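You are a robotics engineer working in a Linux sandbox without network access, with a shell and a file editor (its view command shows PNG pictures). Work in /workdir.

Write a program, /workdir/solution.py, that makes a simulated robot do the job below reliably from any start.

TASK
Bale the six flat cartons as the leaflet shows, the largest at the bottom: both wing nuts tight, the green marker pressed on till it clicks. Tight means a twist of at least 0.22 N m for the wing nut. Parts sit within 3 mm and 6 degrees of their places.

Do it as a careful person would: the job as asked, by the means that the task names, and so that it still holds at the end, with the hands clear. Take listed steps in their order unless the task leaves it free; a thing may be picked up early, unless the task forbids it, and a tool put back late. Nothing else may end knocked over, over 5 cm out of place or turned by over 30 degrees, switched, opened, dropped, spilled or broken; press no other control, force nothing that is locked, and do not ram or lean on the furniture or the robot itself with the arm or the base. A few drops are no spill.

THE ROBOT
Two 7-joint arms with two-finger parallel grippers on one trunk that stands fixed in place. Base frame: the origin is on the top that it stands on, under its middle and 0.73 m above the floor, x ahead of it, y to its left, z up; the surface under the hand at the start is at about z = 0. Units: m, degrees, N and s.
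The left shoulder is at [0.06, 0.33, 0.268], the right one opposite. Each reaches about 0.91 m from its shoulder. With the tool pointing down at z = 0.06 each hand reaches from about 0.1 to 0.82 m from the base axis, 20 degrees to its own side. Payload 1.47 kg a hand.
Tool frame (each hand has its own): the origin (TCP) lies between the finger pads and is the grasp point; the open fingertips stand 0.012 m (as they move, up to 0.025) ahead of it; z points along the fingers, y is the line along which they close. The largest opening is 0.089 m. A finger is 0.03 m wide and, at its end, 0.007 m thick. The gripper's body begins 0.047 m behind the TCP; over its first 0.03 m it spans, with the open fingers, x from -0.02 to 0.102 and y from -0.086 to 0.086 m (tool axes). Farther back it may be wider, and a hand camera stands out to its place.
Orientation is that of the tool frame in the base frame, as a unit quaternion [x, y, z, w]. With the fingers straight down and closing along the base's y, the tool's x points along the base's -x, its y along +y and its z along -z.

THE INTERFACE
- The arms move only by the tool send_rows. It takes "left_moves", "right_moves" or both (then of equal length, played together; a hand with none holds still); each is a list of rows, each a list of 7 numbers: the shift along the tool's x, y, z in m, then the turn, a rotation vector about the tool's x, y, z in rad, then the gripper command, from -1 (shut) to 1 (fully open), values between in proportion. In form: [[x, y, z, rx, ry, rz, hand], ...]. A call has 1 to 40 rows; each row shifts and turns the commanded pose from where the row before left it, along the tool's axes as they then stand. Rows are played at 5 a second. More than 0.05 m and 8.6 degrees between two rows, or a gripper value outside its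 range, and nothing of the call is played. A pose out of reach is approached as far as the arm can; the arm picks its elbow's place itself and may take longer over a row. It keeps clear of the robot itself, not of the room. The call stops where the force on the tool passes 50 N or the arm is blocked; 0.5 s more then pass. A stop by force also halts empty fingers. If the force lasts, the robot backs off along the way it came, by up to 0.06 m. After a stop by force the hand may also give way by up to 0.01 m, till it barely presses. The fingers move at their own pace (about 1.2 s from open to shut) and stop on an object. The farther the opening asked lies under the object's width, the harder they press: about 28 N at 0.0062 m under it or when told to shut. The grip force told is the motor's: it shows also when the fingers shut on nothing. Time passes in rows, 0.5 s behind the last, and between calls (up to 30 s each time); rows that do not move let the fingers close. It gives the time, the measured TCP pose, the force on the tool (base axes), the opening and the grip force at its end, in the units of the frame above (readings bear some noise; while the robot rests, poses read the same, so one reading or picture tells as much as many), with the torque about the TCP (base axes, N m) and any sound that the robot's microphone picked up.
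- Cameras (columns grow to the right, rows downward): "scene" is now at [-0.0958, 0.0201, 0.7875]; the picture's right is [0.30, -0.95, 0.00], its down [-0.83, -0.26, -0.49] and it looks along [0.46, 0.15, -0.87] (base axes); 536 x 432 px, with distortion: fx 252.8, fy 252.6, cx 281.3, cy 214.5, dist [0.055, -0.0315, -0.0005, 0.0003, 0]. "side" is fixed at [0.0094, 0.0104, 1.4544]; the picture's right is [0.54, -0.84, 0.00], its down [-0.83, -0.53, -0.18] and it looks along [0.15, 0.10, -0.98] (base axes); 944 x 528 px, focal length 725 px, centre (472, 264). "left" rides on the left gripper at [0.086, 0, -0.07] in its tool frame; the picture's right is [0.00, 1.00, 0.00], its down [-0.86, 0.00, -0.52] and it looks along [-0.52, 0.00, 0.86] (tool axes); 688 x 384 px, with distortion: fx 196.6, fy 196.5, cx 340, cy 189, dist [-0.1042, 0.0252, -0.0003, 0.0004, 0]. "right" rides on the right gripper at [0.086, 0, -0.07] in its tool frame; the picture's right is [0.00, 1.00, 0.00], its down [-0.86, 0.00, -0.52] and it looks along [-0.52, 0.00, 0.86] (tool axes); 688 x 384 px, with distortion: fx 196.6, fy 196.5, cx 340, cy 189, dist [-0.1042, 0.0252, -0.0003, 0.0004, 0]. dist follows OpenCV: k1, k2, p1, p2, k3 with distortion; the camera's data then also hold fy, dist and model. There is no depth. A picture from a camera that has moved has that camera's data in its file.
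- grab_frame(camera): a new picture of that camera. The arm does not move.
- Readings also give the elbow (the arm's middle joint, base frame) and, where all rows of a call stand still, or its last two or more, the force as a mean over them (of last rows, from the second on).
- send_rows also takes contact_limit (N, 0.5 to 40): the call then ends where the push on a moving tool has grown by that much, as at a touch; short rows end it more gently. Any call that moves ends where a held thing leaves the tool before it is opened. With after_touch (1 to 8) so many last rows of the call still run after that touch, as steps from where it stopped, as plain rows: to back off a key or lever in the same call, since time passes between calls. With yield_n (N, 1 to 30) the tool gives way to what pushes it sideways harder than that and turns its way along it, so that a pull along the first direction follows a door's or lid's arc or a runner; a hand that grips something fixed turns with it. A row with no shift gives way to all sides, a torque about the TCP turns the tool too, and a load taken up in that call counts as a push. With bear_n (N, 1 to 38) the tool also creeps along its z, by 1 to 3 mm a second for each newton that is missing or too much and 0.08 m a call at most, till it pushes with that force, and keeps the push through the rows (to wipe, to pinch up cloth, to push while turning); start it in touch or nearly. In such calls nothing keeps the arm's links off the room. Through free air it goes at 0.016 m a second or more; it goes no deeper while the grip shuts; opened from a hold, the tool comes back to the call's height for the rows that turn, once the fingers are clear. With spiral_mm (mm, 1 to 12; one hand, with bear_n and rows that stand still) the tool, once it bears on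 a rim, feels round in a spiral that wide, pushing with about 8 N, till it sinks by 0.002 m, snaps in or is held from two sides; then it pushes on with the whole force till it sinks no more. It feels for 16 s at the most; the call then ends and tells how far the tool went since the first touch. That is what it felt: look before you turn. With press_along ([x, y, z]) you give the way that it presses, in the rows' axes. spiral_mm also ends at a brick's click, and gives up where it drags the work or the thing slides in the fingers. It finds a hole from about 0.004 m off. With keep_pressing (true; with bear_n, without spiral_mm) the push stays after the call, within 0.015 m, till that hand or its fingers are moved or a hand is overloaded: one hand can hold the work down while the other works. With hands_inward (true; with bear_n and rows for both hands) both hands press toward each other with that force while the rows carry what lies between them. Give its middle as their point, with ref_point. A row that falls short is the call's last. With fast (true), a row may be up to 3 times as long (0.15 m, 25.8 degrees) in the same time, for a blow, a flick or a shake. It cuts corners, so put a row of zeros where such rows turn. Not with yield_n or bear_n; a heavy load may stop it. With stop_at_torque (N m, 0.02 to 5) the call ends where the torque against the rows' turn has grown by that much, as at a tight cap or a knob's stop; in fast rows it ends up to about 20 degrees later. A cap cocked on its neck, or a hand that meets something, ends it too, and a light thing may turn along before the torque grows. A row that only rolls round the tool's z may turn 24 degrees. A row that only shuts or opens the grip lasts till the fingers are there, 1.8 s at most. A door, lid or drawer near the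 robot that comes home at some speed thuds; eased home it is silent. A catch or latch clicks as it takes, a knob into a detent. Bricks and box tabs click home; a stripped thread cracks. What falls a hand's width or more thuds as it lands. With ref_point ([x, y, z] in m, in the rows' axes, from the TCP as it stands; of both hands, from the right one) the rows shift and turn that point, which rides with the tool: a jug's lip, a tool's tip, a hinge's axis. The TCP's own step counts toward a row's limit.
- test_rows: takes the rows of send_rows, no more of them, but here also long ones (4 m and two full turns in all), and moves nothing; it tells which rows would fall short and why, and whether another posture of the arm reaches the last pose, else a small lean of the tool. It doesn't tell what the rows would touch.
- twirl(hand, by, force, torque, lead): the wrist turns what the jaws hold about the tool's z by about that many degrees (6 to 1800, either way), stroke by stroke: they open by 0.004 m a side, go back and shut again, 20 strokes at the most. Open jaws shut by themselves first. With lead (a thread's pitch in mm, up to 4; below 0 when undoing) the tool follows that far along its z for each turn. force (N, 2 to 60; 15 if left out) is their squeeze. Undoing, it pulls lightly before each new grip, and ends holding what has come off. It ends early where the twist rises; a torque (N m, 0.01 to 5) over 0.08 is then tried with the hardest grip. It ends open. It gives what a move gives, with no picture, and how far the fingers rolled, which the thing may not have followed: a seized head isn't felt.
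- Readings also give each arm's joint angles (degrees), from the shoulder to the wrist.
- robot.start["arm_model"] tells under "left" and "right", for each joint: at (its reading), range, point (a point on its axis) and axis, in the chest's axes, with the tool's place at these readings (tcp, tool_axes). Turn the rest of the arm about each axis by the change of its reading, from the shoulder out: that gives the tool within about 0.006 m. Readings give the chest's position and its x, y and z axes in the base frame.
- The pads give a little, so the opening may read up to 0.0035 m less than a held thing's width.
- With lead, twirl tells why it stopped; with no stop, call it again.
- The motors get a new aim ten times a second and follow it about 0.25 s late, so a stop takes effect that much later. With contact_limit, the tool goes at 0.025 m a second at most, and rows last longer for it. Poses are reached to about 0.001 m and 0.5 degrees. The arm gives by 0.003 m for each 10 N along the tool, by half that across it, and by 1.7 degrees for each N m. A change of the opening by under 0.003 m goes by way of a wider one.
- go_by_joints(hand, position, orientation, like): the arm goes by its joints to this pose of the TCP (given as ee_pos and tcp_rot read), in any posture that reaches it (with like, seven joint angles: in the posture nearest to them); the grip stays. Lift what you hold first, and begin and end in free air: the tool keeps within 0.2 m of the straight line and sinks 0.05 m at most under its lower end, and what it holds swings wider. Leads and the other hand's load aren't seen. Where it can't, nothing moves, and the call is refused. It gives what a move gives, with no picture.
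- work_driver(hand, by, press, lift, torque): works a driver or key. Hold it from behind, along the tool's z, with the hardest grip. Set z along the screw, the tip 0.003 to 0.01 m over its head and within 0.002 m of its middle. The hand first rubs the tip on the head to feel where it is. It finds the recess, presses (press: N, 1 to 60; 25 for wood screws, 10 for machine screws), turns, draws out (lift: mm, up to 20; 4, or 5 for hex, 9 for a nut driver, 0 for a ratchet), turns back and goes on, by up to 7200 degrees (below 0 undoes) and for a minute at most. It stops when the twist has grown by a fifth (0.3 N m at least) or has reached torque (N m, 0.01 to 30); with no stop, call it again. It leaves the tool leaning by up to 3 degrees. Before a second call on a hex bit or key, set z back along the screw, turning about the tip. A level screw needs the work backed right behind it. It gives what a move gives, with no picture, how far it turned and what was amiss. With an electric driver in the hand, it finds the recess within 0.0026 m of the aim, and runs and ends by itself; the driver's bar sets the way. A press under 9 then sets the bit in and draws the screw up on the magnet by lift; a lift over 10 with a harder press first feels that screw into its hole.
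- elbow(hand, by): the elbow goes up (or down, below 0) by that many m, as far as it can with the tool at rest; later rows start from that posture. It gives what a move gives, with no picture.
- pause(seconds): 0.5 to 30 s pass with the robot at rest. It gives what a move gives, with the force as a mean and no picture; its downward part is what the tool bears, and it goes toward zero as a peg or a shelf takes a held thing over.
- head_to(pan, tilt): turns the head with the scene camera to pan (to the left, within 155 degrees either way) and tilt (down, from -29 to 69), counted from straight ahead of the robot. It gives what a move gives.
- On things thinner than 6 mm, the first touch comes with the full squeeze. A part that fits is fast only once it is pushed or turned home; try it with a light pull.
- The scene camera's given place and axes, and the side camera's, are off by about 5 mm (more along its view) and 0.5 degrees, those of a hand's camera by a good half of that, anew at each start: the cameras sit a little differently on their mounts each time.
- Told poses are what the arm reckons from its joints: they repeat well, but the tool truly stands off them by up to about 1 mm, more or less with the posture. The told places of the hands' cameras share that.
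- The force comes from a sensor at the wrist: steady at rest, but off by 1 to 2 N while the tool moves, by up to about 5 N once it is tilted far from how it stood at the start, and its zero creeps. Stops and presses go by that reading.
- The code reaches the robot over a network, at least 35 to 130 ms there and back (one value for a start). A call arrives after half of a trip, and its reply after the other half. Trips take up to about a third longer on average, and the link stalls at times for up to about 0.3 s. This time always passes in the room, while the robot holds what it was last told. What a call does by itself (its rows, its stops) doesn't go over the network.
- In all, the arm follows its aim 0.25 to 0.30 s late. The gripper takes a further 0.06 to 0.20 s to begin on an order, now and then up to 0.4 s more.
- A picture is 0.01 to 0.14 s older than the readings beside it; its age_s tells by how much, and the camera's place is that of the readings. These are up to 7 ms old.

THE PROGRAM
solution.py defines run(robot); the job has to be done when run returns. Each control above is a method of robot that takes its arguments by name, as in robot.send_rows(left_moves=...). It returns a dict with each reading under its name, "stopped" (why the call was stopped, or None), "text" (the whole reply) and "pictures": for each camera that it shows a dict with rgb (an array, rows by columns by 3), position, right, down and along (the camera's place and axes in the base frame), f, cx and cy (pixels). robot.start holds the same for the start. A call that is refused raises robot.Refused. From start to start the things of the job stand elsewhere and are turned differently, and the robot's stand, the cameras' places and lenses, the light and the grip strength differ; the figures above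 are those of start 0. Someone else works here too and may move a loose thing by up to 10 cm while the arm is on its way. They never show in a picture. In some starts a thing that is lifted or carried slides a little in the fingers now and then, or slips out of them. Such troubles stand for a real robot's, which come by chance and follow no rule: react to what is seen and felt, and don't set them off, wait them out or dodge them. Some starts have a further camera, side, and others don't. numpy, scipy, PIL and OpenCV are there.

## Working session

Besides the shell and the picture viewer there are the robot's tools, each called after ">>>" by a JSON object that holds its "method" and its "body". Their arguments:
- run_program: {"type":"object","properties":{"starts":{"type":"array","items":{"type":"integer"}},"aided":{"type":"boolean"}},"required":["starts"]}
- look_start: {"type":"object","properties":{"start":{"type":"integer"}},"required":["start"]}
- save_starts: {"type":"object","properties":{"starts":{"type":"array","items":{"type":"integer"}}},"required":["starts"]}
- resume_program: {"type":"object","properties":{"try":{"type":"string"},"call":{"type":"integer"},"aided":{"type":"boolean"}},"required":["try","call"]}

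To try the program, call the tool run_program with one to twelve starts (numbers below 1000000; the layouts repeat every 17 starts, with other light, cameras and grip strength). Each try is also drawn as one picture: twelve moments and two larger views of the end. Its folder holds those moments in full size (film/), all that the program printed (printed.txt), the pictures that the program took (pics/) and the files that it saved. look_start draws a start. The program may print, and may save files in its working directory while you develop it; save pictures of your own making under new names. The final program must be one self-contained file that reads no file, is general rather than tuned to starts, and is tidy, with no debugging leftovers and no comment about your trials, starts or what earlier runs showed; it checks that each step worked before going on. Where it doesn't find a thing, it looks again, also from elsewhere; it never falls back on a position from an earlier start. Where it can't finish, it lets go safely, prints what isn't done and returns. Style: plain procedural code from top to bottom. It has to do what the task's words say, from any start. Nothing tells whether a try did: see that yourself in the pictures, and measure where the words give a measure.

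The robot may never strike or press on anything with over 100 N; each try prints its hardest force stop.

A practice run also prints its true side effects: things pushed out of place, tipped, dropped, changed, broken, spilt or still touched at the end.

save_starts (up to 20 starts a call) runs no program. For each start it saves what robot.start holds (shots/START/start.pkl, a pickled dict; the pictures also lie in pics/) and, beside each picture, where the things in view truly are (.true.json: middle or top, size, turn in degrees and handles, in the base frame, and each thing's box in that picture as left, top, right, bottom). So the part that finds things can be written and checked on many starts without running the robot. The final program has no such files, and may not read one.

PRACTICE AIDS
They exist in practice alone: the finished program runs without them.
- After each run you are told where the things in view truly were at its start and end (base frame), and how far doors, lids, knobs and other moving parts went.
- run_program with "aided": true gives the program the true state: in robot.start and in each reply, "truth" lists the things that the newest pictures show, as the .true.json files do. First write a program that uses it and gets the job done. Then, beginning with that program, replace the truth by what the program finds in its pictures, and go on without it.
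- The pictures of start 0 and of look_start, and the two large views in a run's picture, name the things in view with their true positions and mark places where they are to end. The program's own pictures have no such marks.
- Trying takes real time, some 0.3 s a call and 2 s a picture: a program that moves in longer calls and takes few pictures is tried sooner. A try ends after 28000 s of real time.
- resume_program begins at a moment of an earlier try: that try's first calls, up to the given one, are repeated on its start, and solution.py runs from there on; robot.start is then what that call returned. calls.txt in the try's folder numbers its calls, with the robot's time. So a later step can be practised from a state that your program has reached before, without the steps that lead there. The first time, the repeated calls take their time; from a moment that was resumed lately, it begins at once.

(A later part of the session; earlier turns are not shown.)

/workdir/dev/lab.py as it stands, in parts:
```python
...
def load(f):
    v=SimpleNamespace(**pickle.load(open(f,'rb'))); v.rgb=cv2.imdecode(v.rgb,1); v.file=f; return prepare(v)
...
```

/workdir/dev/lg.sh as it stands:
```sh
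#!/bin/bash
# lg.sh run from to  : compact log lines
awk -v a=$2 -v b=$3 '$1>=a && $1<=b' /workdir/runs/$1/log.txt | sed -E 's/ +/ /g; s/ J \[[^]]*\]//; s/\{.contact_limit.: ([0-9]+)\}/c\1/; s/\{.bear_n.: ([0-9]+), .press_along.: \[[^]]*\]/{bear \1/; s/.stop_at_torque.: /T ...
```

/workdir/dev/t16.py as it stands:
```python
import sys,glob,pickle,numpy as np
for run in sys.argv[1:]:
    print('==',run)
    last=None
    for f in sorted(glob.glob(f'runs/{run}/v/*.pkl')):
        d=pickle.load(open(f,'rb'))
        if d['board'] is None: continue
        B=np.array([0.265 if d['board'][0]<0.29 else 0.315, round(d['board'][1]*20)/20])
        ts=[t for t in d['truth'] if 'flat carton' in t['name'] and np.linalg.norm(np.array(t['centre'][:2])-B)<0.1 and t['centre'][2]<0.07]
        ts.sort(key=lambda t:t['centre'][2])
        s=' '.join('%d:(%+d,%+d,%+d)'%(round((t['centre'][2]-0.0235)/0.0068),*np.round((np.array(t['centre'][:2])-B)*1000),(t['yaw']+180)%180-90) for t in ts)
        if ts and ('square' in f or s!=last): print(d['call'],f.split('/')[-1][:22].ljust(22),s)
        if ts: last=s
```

>>> {"method": "run_program", "body": {"starts": [40,1,2], "aided": true}}

```text
start 40: the program ran to its end; ended at 1209 s after 632 calls; force stops 0; side effects: none; picture: runs/045_start40/film.png
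truly, at the start (base frame, m): guide post middle [0.221, 0.039, 0.043], turned 90.0 degrees; guide post middle [0.269, 0.039, 0.043], turned 90.0 degrees; guide post middle [0.221, -0.009, 0.043], turned 90.0 degrees; guide post middle [0.269, -0.009, 0.043], turned 90.0 degrees; large flat carton middle [0.315, 0.672, 0.098], turned 0.0 degrees; large flat carton middle [0.315, 0.604, 0.098], turned 0.0 degrees; medium flat carton middle [0.315, 0.642, 0.086], turned 0.0 degrees; medium flat carton middle [0.315, 0.54, 0.086], turned 0.0 degrees; small flat carton middle [0.315, 0.574, 0.073], turned 0.0 degrees; small flat carton middle [0.315, 0.506, 0.073], turned 0.0 degrees; press bar middle [0.119, -0.07, 0.014], turned -71.0 degrees; wing nut middle [0.332, -0.031, 0.012], turned 120.0 degrees; wing nut middle [0.397, 0.027, 0.012], turned 148.0 degrees; bale marker middle [0.519, -0.023, 0.009], turned 10.0 degrees; leaflet middle [0.597, 0.394, 0.133], turned -85.0 degrees; green return box lid flap middle [0.33, -0.225, 0.002], turned to -0.0 degrees (shut 90.0, open 0.0)
truly, at the end (base frame, m): guide post middle [0.214, 0.361, 0.043], turned 34.0 degrees; guide post middle [0.214, 0.24, 0.043], turned -56.0 degrees; guide post middle [0.416, 0.24, 0.043], turned -150.0 degrees; guide post middle [0.417, 0.36, 0.043], turned -167.0 degrees; large flat carton middle [0.312, 0.3, 0.024], turned -90.0 degrees; large flat carton middle [0.314, 0.3, 0.03], turned -91.0 degrees; medium flat carton middle [0.314, 0.3, 0.037], turned -90.0 degrees; medium flat carton middle [0.315, 0.3, 0.044], turned -90.0 degrees; small flat carton middle [0.313, 0.299, 0.051], turned -90.0 degrees; small flat carton middle [0.315, 0.3, 0.058], turned -90.0 degrees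; press bar middle [0.315, 0.3, 0.076], turned -90.0 degrees; wing nut middle [0.315, 0.419, 0.089], turned 133.0 degrees; wing nut middle [0.315, 0.181, 0.089], turned -108.0 degrees; bale marker middle [0.315, 0.3, 0.087], turned -140.0 degrees; green return box left front ear middle [0.22, -0.569, 0.002], turned to -0.0 degrees (shut 90.0, open 0.0); green return box left side middle [0.22, -0.482, 0.002], turned to -0.0 degrees (shut 90.0, open 0.0)
truly, parts that move: green return box lid flap turns from 90 (shut) to 0 (open) degrees: -0 at the start, -0 to -0 on the way, -0 at the end; green return box left front ear turns from 90 (shut) to 0 (open) degrees: -0 at the start, -0 to -0 on the way, -0 at the end; green return box left side turns from 90 (shut) to 0 (open) degrees: -0 at the start, -0 to -0 on the way, -0 at the end; green return box lid turns from 90 (shut) to 0 (open) degrees: -0 at the start, -0 to -0 on the way, -0 at the end; green return box left lid wing turns from 90 (shut) to 0 (open) degrees: 0 at the start, 0 to 0 on the way, 0 at the end; green return box front wall turns from 90 (shut) to 0 (open) degrees: -0 at the start, -0 to -0 on the way, -0 at the end; green return box wall top turns from 90 (shut) to 0 (open) degrees: -0 at the start, -0 to -0 on the way, -0 at the end; green return box right lid wing turns from 90 (shut) to 0 (open) degrees: 0 at the start, 0 to 0 on the way, 0 at the end
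The bale is done.
calls 632 cpu 45 events [(629, 'set_marker:/fit:leftmarker', ' it sank and bears again, or i', 'heard: snap')]

start 1: the program ran to its end; ended at 1419 s after 731 calls; force stops 0; side effects: none; picture: runs/045_start1/film.png
truly, at the start (base frame, m): guide post middle [0.221, -0.161, 0.043], turned 90.0 degrees; guide post middle [0.269, -0.161, 0.043], turned 90.0 degrees; guide post middle [0.221, -0.209, 0.043], turned 90.0 degrees; guide post middle [0.269, -0.209, 0.043], turned 90.0 degrees; large flat carton middle [0.315, 0.472, 0.098], turned 0.0 degrees; large flat carton middle [0.315, 0.404, 0.098], turned 0.0 degrees; medium flat carton middle [0.315, 0.442, 0.086], turned 0.0 degrees; medium flat carton middle [0.315, 0.34, 0.086], turned 0.0 degrees; small flat carton middle [0.315, 0.374, 0.073], turned 0.0 degrees; small flat carton middle [0.315, 0.306, 0.073], turned 0.0 degrees; press bar middle [0.34, -0.099, 0.014], turned -7.0 degrees; wing nut middle [0.209, -0.278, 0.012], turned 68.0 degrees; wing nut middle [0.296, -0.263, 0.012], turned 113.0 degrees; bale marker middle [0.462, -0.188, 0.009], turned 140.0 degrees; leaflet middle [0.563, 0.194, 0.133], turned -89.0 degrees
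truly, at the end (base frame, m): guide post middle [0.416, 0.16, 0.043], turned 89.0 degrees; guide post middle [0.214, 0.16, 0.043], turned 105.0 degrees; guide post middle [0.416, 0.04, 0.043], turned 177.0 degrees; guide post middle [0.214, 0.04, 0.043], turned 124.0 degrees; large flat carton middle [0.315, 0.099, 0.024], turned -90.0 degrees; large flat carton middle [0.315, 0.099, 0.03], turned -91.0 degrees; medium flat carton middle [0.315, 0.1, 0.037], turned -90.0 degrees; medium flat carton middle [0.314, 0.099, 0.044], turned -90.0 degrees; small flat carton middle [0.313, 0.1, 0.051], turned -90.0 degrees; small flat carton middle [0.316, 0.1, 0.058], turned -90.0 degrees; press bar middle [0.315, 0.099, 0.076], turned -90.0 degrees; wing nut middle [0.315, 0.219, 0.089], turned 119.0 degrees; wing nut middle [0.315, -0.019, 0.089], turned 34.0 degrees; bale marker middle [0.315, 0.099, 0.087], turned -147.0 degrees; green return box left back ear middle [0.22, -0.594, 0.002], turned to 0.0 degrees (shut 90.0, open 0.0); green return box left lid wing middle [0.232, -0.503, 0.002], turned to 0.0 degrees (shut 90.0, open 0.0)
truly, parts that move: green return box left back ear turns from 90 (shut) to 0 (open) degrees: 0 at the start, 0 to 0 on the way, 0 at the end; green return box left lid wing turns from 90 (shut) to 0 (open) degrees: 0 at the start, 0 to 0 on the way, 0 at the end; green return box lid flap turns from 90 (shut) to 0 (open) degrees: -0 at the start, -0 to -0 on the way, -0 at the end; green return box lid turns from 90 (shut) to 0 (open) degrees: -0 at the start, -0 to -0 on the way, -0 at the end; green return box right lid wing turns from 90 (shut) to 0 (open) degrees: 0 at the start, 0 to 0 on the way, 0 at the end
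Trying again: it slipped out of the fingers.
The bale is done.
calls 731 cpu 55 events [(728, 'set_marker:', '', 'heard: snap')]

start 2: the program ran to its end; ended at 1532 s after 765 calls; force stops 0; side effects: none; picture: runs/045_start2/film.png
truly, at the start (base frame, m): guide post middle [0.221, -0.161, 0.043], turned 90.0 degrees; guide post middle [0.269, -0.161, 0.043], turned 90.0 degrees; guide post middle [0.221, -0.209, 0.043], turned 90.0 degrees; guide post middle [0.269, -0.209, 0.043], turned 90.0 degrees; large flat carton middle [0.315, 0.472, 0.098], turned 0.0 degrees; large flat carton middle [0.315, 0.404, 0.098], turned 0.0 degrees; medium flat carton middle [0.315, 0.442, 0.086], turned 0.0 degrees; medium flat carton middle [0.315, 0.34, 0.086], turned 0.0 degrees; small flat carton middle [0.315, 0.374, 0.073], turned 0.0 degrees; small flat carton middle [0.315, 0.306, 0.073], turned 0.0 degrees; press bar middle [0.215, -0.096, 0.014], turned 2.0 degrees; wing nut middle [0.38, -0.279, 0.012], turned 95.0 degrees; wing nut middle [0.44, -0.128, 0.012], turned -96.0 degrees; bale marker middle [0.645, -0.139, 0.009], turned 47.0 degrees; leaflet middle [0.58, 0.137, 0.133], turned -97.0 degrees; green return box lid flap middle [0.33, -0.425, 0.002], turned to -0.0 degrees (shut 90.0, open 0.0)
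truly, at the end (base frame, m): guide post middle [0.417, 0.16, 0.043], turned 152.0 degrees; guide post middle [0.214, 0.159, 0.043], turned -123.0 degrees; guide post middle [0.417, 0.04, 0.043], turned -135.0 degrees; guide post middle [0.214, 0.04, 0.043], turned 56.0 degrees; large flat carton middle [0.313, 0.1, 0.024], turned -90.0 degrees; large flat carton middle [0.314, 0.099, 0.03], turned -90.0 degrees; medium flat carton middle [0.314, 0.1, 0.037], turned -90.0 degrees; medium flat carton middle [0.315, 0.099, 0.044], turned -90.0 degrees; small flat carton middle [0.314, 0.098, 0.051], turned -90.0 degrees; small flat carton middle [0.315, 0.1, 0.058], turned -90.0 degrees; press bar middle [0.315, 0.099, 0.076], turned 90.0 degrees; wing nut middle [0.315, 0.219, 0.089], turned -168.0 degrees; wing nut middle [0.315, -0.019, 0.089], turned -42.0 degrees; bale marker middle [0.315, 0.1, 0.087], turned 136.0 degrees; green return box left back ear middle [0.219, -0.594, 0.002], turned to 0.0 degrees (shut 90.0, open 0.0); green return box left lid wing middle [0.232, -0.503, 0.002], turned to 0.0 degrees (shut 90.0, open 0.0)
truly, parts that move: green return box lid flap turns from 90 (shut) to 0 (open) degrees: -0 at the start, -0 to -0 on the way, -0 at the end; green return box left back ear turns from 90 (shut) to 0 (open) degrees: 0 at the start, 0 to 0 on the way, 0 at the end; green return box left lid wing turns from 90 (shut) to 0 (open) degrees: 0 at the start, 0 to 0 on the way, 0 at the end; green return box lid turns from 90 (shut) to 0 (open) degrees: -0 at the start, -0 to -0 on the way, -0 at the end; green return box right lid wing turns from 90 (shut) to 0 (open) degrees: 0 at the start, 0 to 0 on the way, 0 at the end
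Trying again: it slipped out of the fingers.
The bale is done.
calls 765 cpu 59 events [(121, 'set_post:/fit:leftpost', ' the held thing left the tool;', 'heard: thud'), (186, 'locate err', 'post', [2.1, -4.0, 0.0]), (762, 'set_marker:/fit:rightmarker', ' it sank and bears again, or i', 'heard: snap')]
```

```bash
cd /workdir; python dev/t16.py 045_start40 045_start2 044_start65 | cut -c1-130 | sed 's/_square_carton//'
```

```text
== 045_start40
181 034_larg 0:(-3,+3,+0)
204 035_larg 0:(-1,-1,+0)
228 038_larg 0:(-3,+0,+0) 1:(-4,+2,+0)
251 039_larg 0:(-3,+0,+0) 1:(-1,+0,-1)
273 042_medi 0:(-3,+0,+0) 1:(-1,+0,-1) 2:(-3,+0,+0)
284 043_medi 0:(-3,+0,+0) 1:(-1,+0,-1) 2:(+0,+0,+0)
306 046_medi 0:(-3,+0,+0) 1:(-1,+0,-1) 2:(+0,+0,+0) 3:(-3,+0,+0)
318 047_medi 0:(-3,+0,+0) 1:(-1,+0,-1) 2:(+0,+0,+0) 3:(+0,+1,+0)
342 050_smal 0:(-3,+0,+0) 1:(-1,+0,-1) 2:(+0,+0,+0) 3:(+0,+1,+0) 4:(-1,+1,+0)
359 051_smal 0:(-3,+0,+0) 1:(-1,+0,-1) 2:(+0,+0,+0) 3:(+0,+0,+0) 4:(-1,-1,+0)
383 053_slid_aside_left.pk 0:(-3,+0,+0) 1:(-1,+0,-1) 2:(-1,+0,+0) 3:(+0,+0,+0) 4:(-2,-1,+0)
396 055_smal 0:(-3,+0,+0) 1:(-1,+0,-1) 2:(-1,+0,+0) 3:(+0,+0,+0) 4:(-2,-1,+0) 5:(-2,+1,+0)
419 056_smal 0:(-3,+0,+0) 1:(-1,+0,-1) 2:(-1,+0,+0) 3:(+0,+0,+0) 4:(-2,-1,+0) 5:(+0,+0,+0)
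== 045_start2
243 043_larg 0:(-3,+1,+0)
270 044_larg 0:(+0,-1,+0)
295 046_slid_aside_left.pk 0:(-1,+0,+0)
313 049_larg 0:(-1,+0,+0) 1:(-4,+1,+0)
340 050_larg 0:(-1,+0,+0) 1:(+0,-1,+0)
363 053_medi 0:(-1,+0,+0) 1:(+0,-1,+0) 2:(-3,+0,+0)
374 054_medi 0:(-1,+0,+0) 1:(+0,-1,+0) 2:(+0,+0,+0)
411 058_medi 0:(-1,+0,+0) 1:(+0,-1,+0) 2:(-1,+0,+0) 3:(-5,+1,+0)
437 059_medi 0:(-1,+0,+0) 1:(+0,-1,+0) 2:(-1,+0,+0) 3:(+0,-1,+0)
475 063_smal 0:(-2,+0,+0) 1:(+0,-1,+0) 2:(-1,+0,+0) 3:(+0,-1,+0) 4:(-3,+3,+0)
500 064_smal 0:(-2,+0,+0) 1:(+0,-1,+0) 2:(-1,+0,+0) 3:(+0,-1,+0) 4:(-1,-2,+0)
525 066_slid_aside_left.pk 0:(-1,+0,+0) 1:(+0,-1,+0) 2:(-1,+0,+0) 3:(+0,-1,+0) 4:(+0,-2,+0)
539 068_smal 0:(-2,+0,+0) 1:(+0,-1,+0) 2:(-1,+0,+0) 3:(+0,-1,+0) 4:(-1,-2,+0) 5:(-1,+2,+0)
567 069_smal 0:(-2,+0,+0) 1:(+0,-1,+0) 2:(-1,+0,+0) 3:(+0,-1,+0) 4:(-1,-2,+0) 5:(+0,+0,+0)
588 072_set_bar_.pkl       0:(-2,+0,+0) 1:(-1,-1,+0) 2:(-1,+0,+0) 3:(+0,-1,+0) 4:(-1,-2,+0) 5:(+0,+0,+0)
== 044_start65
176 033_larg 0:(-3,+0,+0)
187 034_larg 0:(-1,+0,+0)
209 037_larg 0:(-1,+0,+0) 1:(-4,+1,+0)
234 038_larg 0:(-1,+0,+0) 1:(+1,+0,+0)
256 041_medi 0:(-1,+0,+0) 1:(+0,+0,+0) 2:(-5,+0,+0)
267 042_medi 0:(-1,+0,+0) 1:(+0,+0,+0) 2:(-1,+0,+0)
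293 046_medi 0:(-1,+0,+0) 1:(+0,+0,+0) 2:(-1,+0,+0) 3:(-1,+1,+0)
314 047_medi 0:(-1,+0,+0) 1:(+0,+0,+0) 2:(-1,+0,+0) 3:(-1,-1,+0)
337 048_medi 0:(-1,+0,+0) 1:(+0,+0,+0) 2:(-1,+0,+0) 3:(+0,+1,+0)
352 050_slid_aside_left.pk 0:(-1,+0,+0) 1:(+0,+0,+0) 2:(-1,+1,+0) 3:(+0,+2,+0)
360 051_smal 0:(-1,+0,+0) 1:(+0,+0,+0) 2:(-1,+1,+0) 3:(+0,+2,+0) 4:(-2,+1,+1)
371 052_smal 0:(-1,+0,+0) 1:(+0,+0,+0) 2:(-1,+1,+0) 3:(+0,+2,+0) 4:(-1,+1,+0)
395 054_slid_aside_left.pk 0:(-1,+0,+0) 1:(+0,+0,+0) 2:(-1,+0,+0) 3:(+0,+1,+0) 4:(-1,+0,+0)
408 056_smal 0:(-1,+0,+0) 1:(+0,+0,+0) 2:(-1,+0,+0) 3:(-1,+1,+0) 4:(-2,+1,+1) 5:(-3,+1,+1)
433 057_smal 0:(-1,+0,+0) 1:(+0,+0,+0) 2:(-1,+0,+0) 3:(-1,+1,+0) 4:(-2,+1,+1) 5:(-1,+0,+0)
454 060_set_bar_.pkl       0:(-1,+0,+0) 1:(+0,+0,+0) 2:(-1,+0,+0) 3:(+0,+1,+0) 4:(-2,+1,+1) 5:(+0,+0,+0)
```

```bash
cd /workdir && bash dev/lg.sh 045_start40 181 229 170 | grep -vE "look|> locate|< locate|chose"; python - <<'E'
import pickle,glob
for f in sorted(glob.glob('/workdir/runs/045_start40/v/03[4-9]*')):
    d=pickle.load(open(f,'rb')); print(f[-28:],[(t['centre'],t['tilt']) for t in d['truth'] if 'large' in t['name'] and abs(t['centre'][1]-.3)<.05])
E
```

```text
 181 346.6 > off_centre large 0.02
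 181 346.6 truth ([0.312, 0.303, 0.024], -90.0, 0) [-3. 3.]
 181 346.6 < off_centre [-0.0034 0.0026 0.003 ]
 181 346.6 > push_edge large 0.02 [-1. -0.] 0.0 -0.0
 182 346.6 . l 1 [0.3079, 0.2957, 0.2103] a [180, 0, 0] w 0.0 F [-0.1, 0.5, -0.3] Mz 0.0 
 184 348.8 . l 14 [0.2052, 0.2998, 0.063] a [90, 20, 0] w 0.0 F [0.1, 0.3, -0.8] Mz 0.02 
 185 352.4 . l 4 c3 [0.2057, 0.2999, 0.0469] a [90, 20, 0] w 0.0 F [-0.2, 0.8, -0.6] Mz 0.05 
 186 353.9 . l 5 c5 [0.2254, 0.2999, 0.0469] a [90, 20, 0] w 0.0 F [-0.4, 0.4, -0.8] Mz 0.02 
 187 355.5 . l 1 [0.2209, 0.2996, 0.047] a [90, 20, 0] w 0.0 F [-0.8, 0.1, -0.6] Mz 0.01 
 188 356.3 . l 1 [0.2214, 0.3004, 0.0779] a [90, 19, 0] w 0.0 F [0.0, 0.5, -0.9] Mz 0.03 
 188 357.1 > push_edge large 0.02 [0. 1.] 0.045 0.0
 190 357.1 . l 19 [0.3609, 0.4359, 0.0621] a [180, 0, 0] w 0.0 F [-0.2, 0.2, -0.2] Mz 0.01 
 191 361.9 . l 4 c3 [0.3599, 0.4361, 0.0456] a [180, 0, 0] w 0.0 F [-0.3, 0.3, -0.4] Mz 0.01 
 192 363.3 . l 5 c5 [0.3602, 0.4159, 0.046] a [180, 0, 0] w 0.0 F [-0.5, 0.6, -0.5] Mz 0.01 
 193 364.9 . l 1 [0.3603, 0.4197, 0.0459] a [180, 0, 0] w 0.0 F [-0.3, 0.6, -0.3] Mz 0.0 
 194 365.8 . l 1 [0.36, 0.4194, 0.0757] a [-180, 0, 0] w 0.0 F [-0.3, 0.4, -0.4] Mz 0.02 
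 194 366.6 > push_edge large 0.02 [0. 1.] -0.045 0.0
 196 366.6 . l 29 [0.2695, 0.4358, 0.0627] a [0, 0, 0] w 0.0 F [-0.3, 0.1, -0.2] Mz 0.02 
 197 373.5 . l 5 c3 [0.2701, 0.4363, 0.0469] a [0, 0, 0] w 0.0 F [0.2, 0.3, 0.0] Mz 0.01 
 198 375.1 . l 6 c5 [0.2697, 0.4166, 0.0467] a [0, 0, 0] w 0.0 F [-0.1, 0.5, -0.3] Mz 0.01 
 199 376.9 . l 1 [0.2698, 0.4206, 0.0466] a [0, 0, 0] w 0.0 F [-0.2, 0.5, -0.1] Mz 0.01 
 200 377.7 . l 1 [0.2699, 0.4197, 0.0766] a [0, 0, 0] w 0.0 F [-0.1, 0.5, -0.1] Mz 0.0 
 202 378.6 . l 26 [0.3086, 0.2954, 0.2102] a [-180, 0, 0] w 0.0887 F [-0.3, 0.3, -0.5] Mz 0.01 
 204 386.8 > off_centre large 0.02
 204 386.8 truth ([0.314, 0.299, 0.024], -90.0, 0) [-1. -1.]
 204 386.8 < off_centre [-0.0011 -0.0009 0.0004]
 204 386.8 > lay_carton large 0.0269
 204 386.8 > take large
 205 386.8 . l 1 [0.3085, 0.2954, 0.21] a [-180, 0, 0] w 0.0239 F [-0.2, 0.4, -0.6] Mz 0.02 
 207 388.6 . l 10 [0.3305, 0.6014, 0.2575] a [180, 0, 0] w 0.0239 F [-0.4, 0.3, -0.3] Mz 0.0 
 209 392.4 truth ([0.315, 0.604, 0.098], 0.0, 92) score 0.30 err [ 0.6 -3.7 -1. ]
 210 392.4 . l 1 [0.3319, 0.5995, 0.2322] a [179, 0, 0] w 0.0239 F [-0.2, 0.2, -0.3] Mz 0.01 
 211 394.1 . l 12 c5 [0.3323, 0.5995, 0.1857] a [179, 0, 0] w 0.0239 F [-0.7, 0.4, 0.0] Mz 0.0 
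 212 397.2 . l 1 [0.3324, 0.6015, 0.1868] a [180, -1, 0] w 0.0076 F [-0.4, 4.0, -0.3] Mz 0.28 
 212 398.6 < take ('left', np.float64(0.18557513242729123))
 213 398.6 . l 3 [0.332, 0.5992, 0.2458] a [179, 0, 0] w 0.0068 F [0.2, 0.1, -0.8] Mz 0.01 
 213 399.8 > land left [ 0.3421 0.2838 0.166 90.004 40. 0. ]
 214 399.8 . l 20 [0.3659, 0.2843, 0.2729] a [90, 40, 0] w 0.0068 F [-1.1, 0.3, -1.9] Mz 0.03 
 215 404.5 . l 2 [0.3658, 0.2841, 0.1924] a [90, 40, 0] w 0.0068 F [-1.2, 0.4, -1.8] Mz 0.04 
 216 405.5 . l 35 {'contact_limit': 1.2} [0.3554, 0.2842, 0.1809] a [90, 40, 0] w 0.0068 F [-1.0, 0.4, -2.4] Mz 0.05 row 17 (left hand): TOUCH by as much as 
 217 409.5 . l 1 [0.3576, 0.284, 0.1831] a [90, 40, 0] w 0.0068 F [-1.4, 0.3, -1.7] Mz 0.03 
 218 410.4 . l 23 {'contact_limit': 1.2} [0.3425, 0.284, 0.1663] a [90, 40, 0] w 0.0068 F [-1.1, 0.0, -1.8] Mz 0.0 row 23 (left hand): TOUCH by as much as 
 218 416.1 < land 0.00034271315904616754
 218 416.1 > slid_aside left
 220 417.2 truth ([0.286, 0.302, 0.098], -90.0, 50) aside -0.0020
 220 417.2 < slid_aside -0.0004999999999999475
 221 417.2 . l 1 [0.3426, 0.284, 0.1662] a [90, 40, 0] w 0.012 F [-0.7, 0.2, -1.5] Mz 0.02 
 222 418.3 . l 16 c8 [0.3629, 0.2838, 0.0631] a [90, 27, 0] w 0.0851 F [-1.0, 0.3, -0.8] Mz 0.03 
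 223 423.3 . l 7 [0.3792, 0.2839, 0.0944] a [90, 27, 0] w 0.0851 F [-0.5, 0.3, -0.8] Mz 0.02 
 224 425.3 . l 2 [0.3788, 0.284, 0.1503] a [90, 27, 0] w 0.0851 F [-0.5, 0.0, -1.3] Mz 0.01 
 224 426.4 > square_carton large 0.0269
 226 426.4 . l 14 [0.3076, 0.2953, 0.2093] a [-180, 0, 0] w 0.0887 F [-0.3, 0.7, -0.4] Mz 0.02 
 228 431.0 > off_centre large 0.0269
 228 431.0 truth ([0.311, 0.302, 0.031], -90.0, 0) [-4. 2.]
 228 431.0 < off_centre [-0.0049 0.0016 0.0024]
 228 431.0 > push_edge large 0.0269 [-1. -0.] 0.0 -0.0
 229 431.0 . l 1 [0.3076, 0.2953, 0.2099] a [180, 0, 0] w 0.0 F [-0.1, 0.5, -0.2] Mz 0.01 
/034_square_carton_large.pkl [([0.312, 0.303, 0.024], 0)]
/035_square_carton_large.pkl [([0.314, 0.299, 0.024], 0)]
start40/v/036_take_large.pkl [([0.314, 0.299, 0.024], 0)]
40/v/037_slid_aside_left.pkl [([0.314, 0.299, 0.024], 0), ([0.286, 0.302, 0.098], 50)]
/038_square_carton_large.pkl [([0.312, 0.3, 0.024], 0), ([0.311, 0.302, 0.031], 0)]
/039_square_carton_large.pkl [([0.312, 0.3, 0.024], 0), ([0.314, 0.3, 0.031], 0)]
```

```bash
cd /workdir && wc -l src/*.py
```

```text
   88 src/1_head.py
  352 src/2_motion.py
  406 src/3_vision.py
  434 src/4_steps.py
  260 src/5_rescue.py
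 1540 total
```

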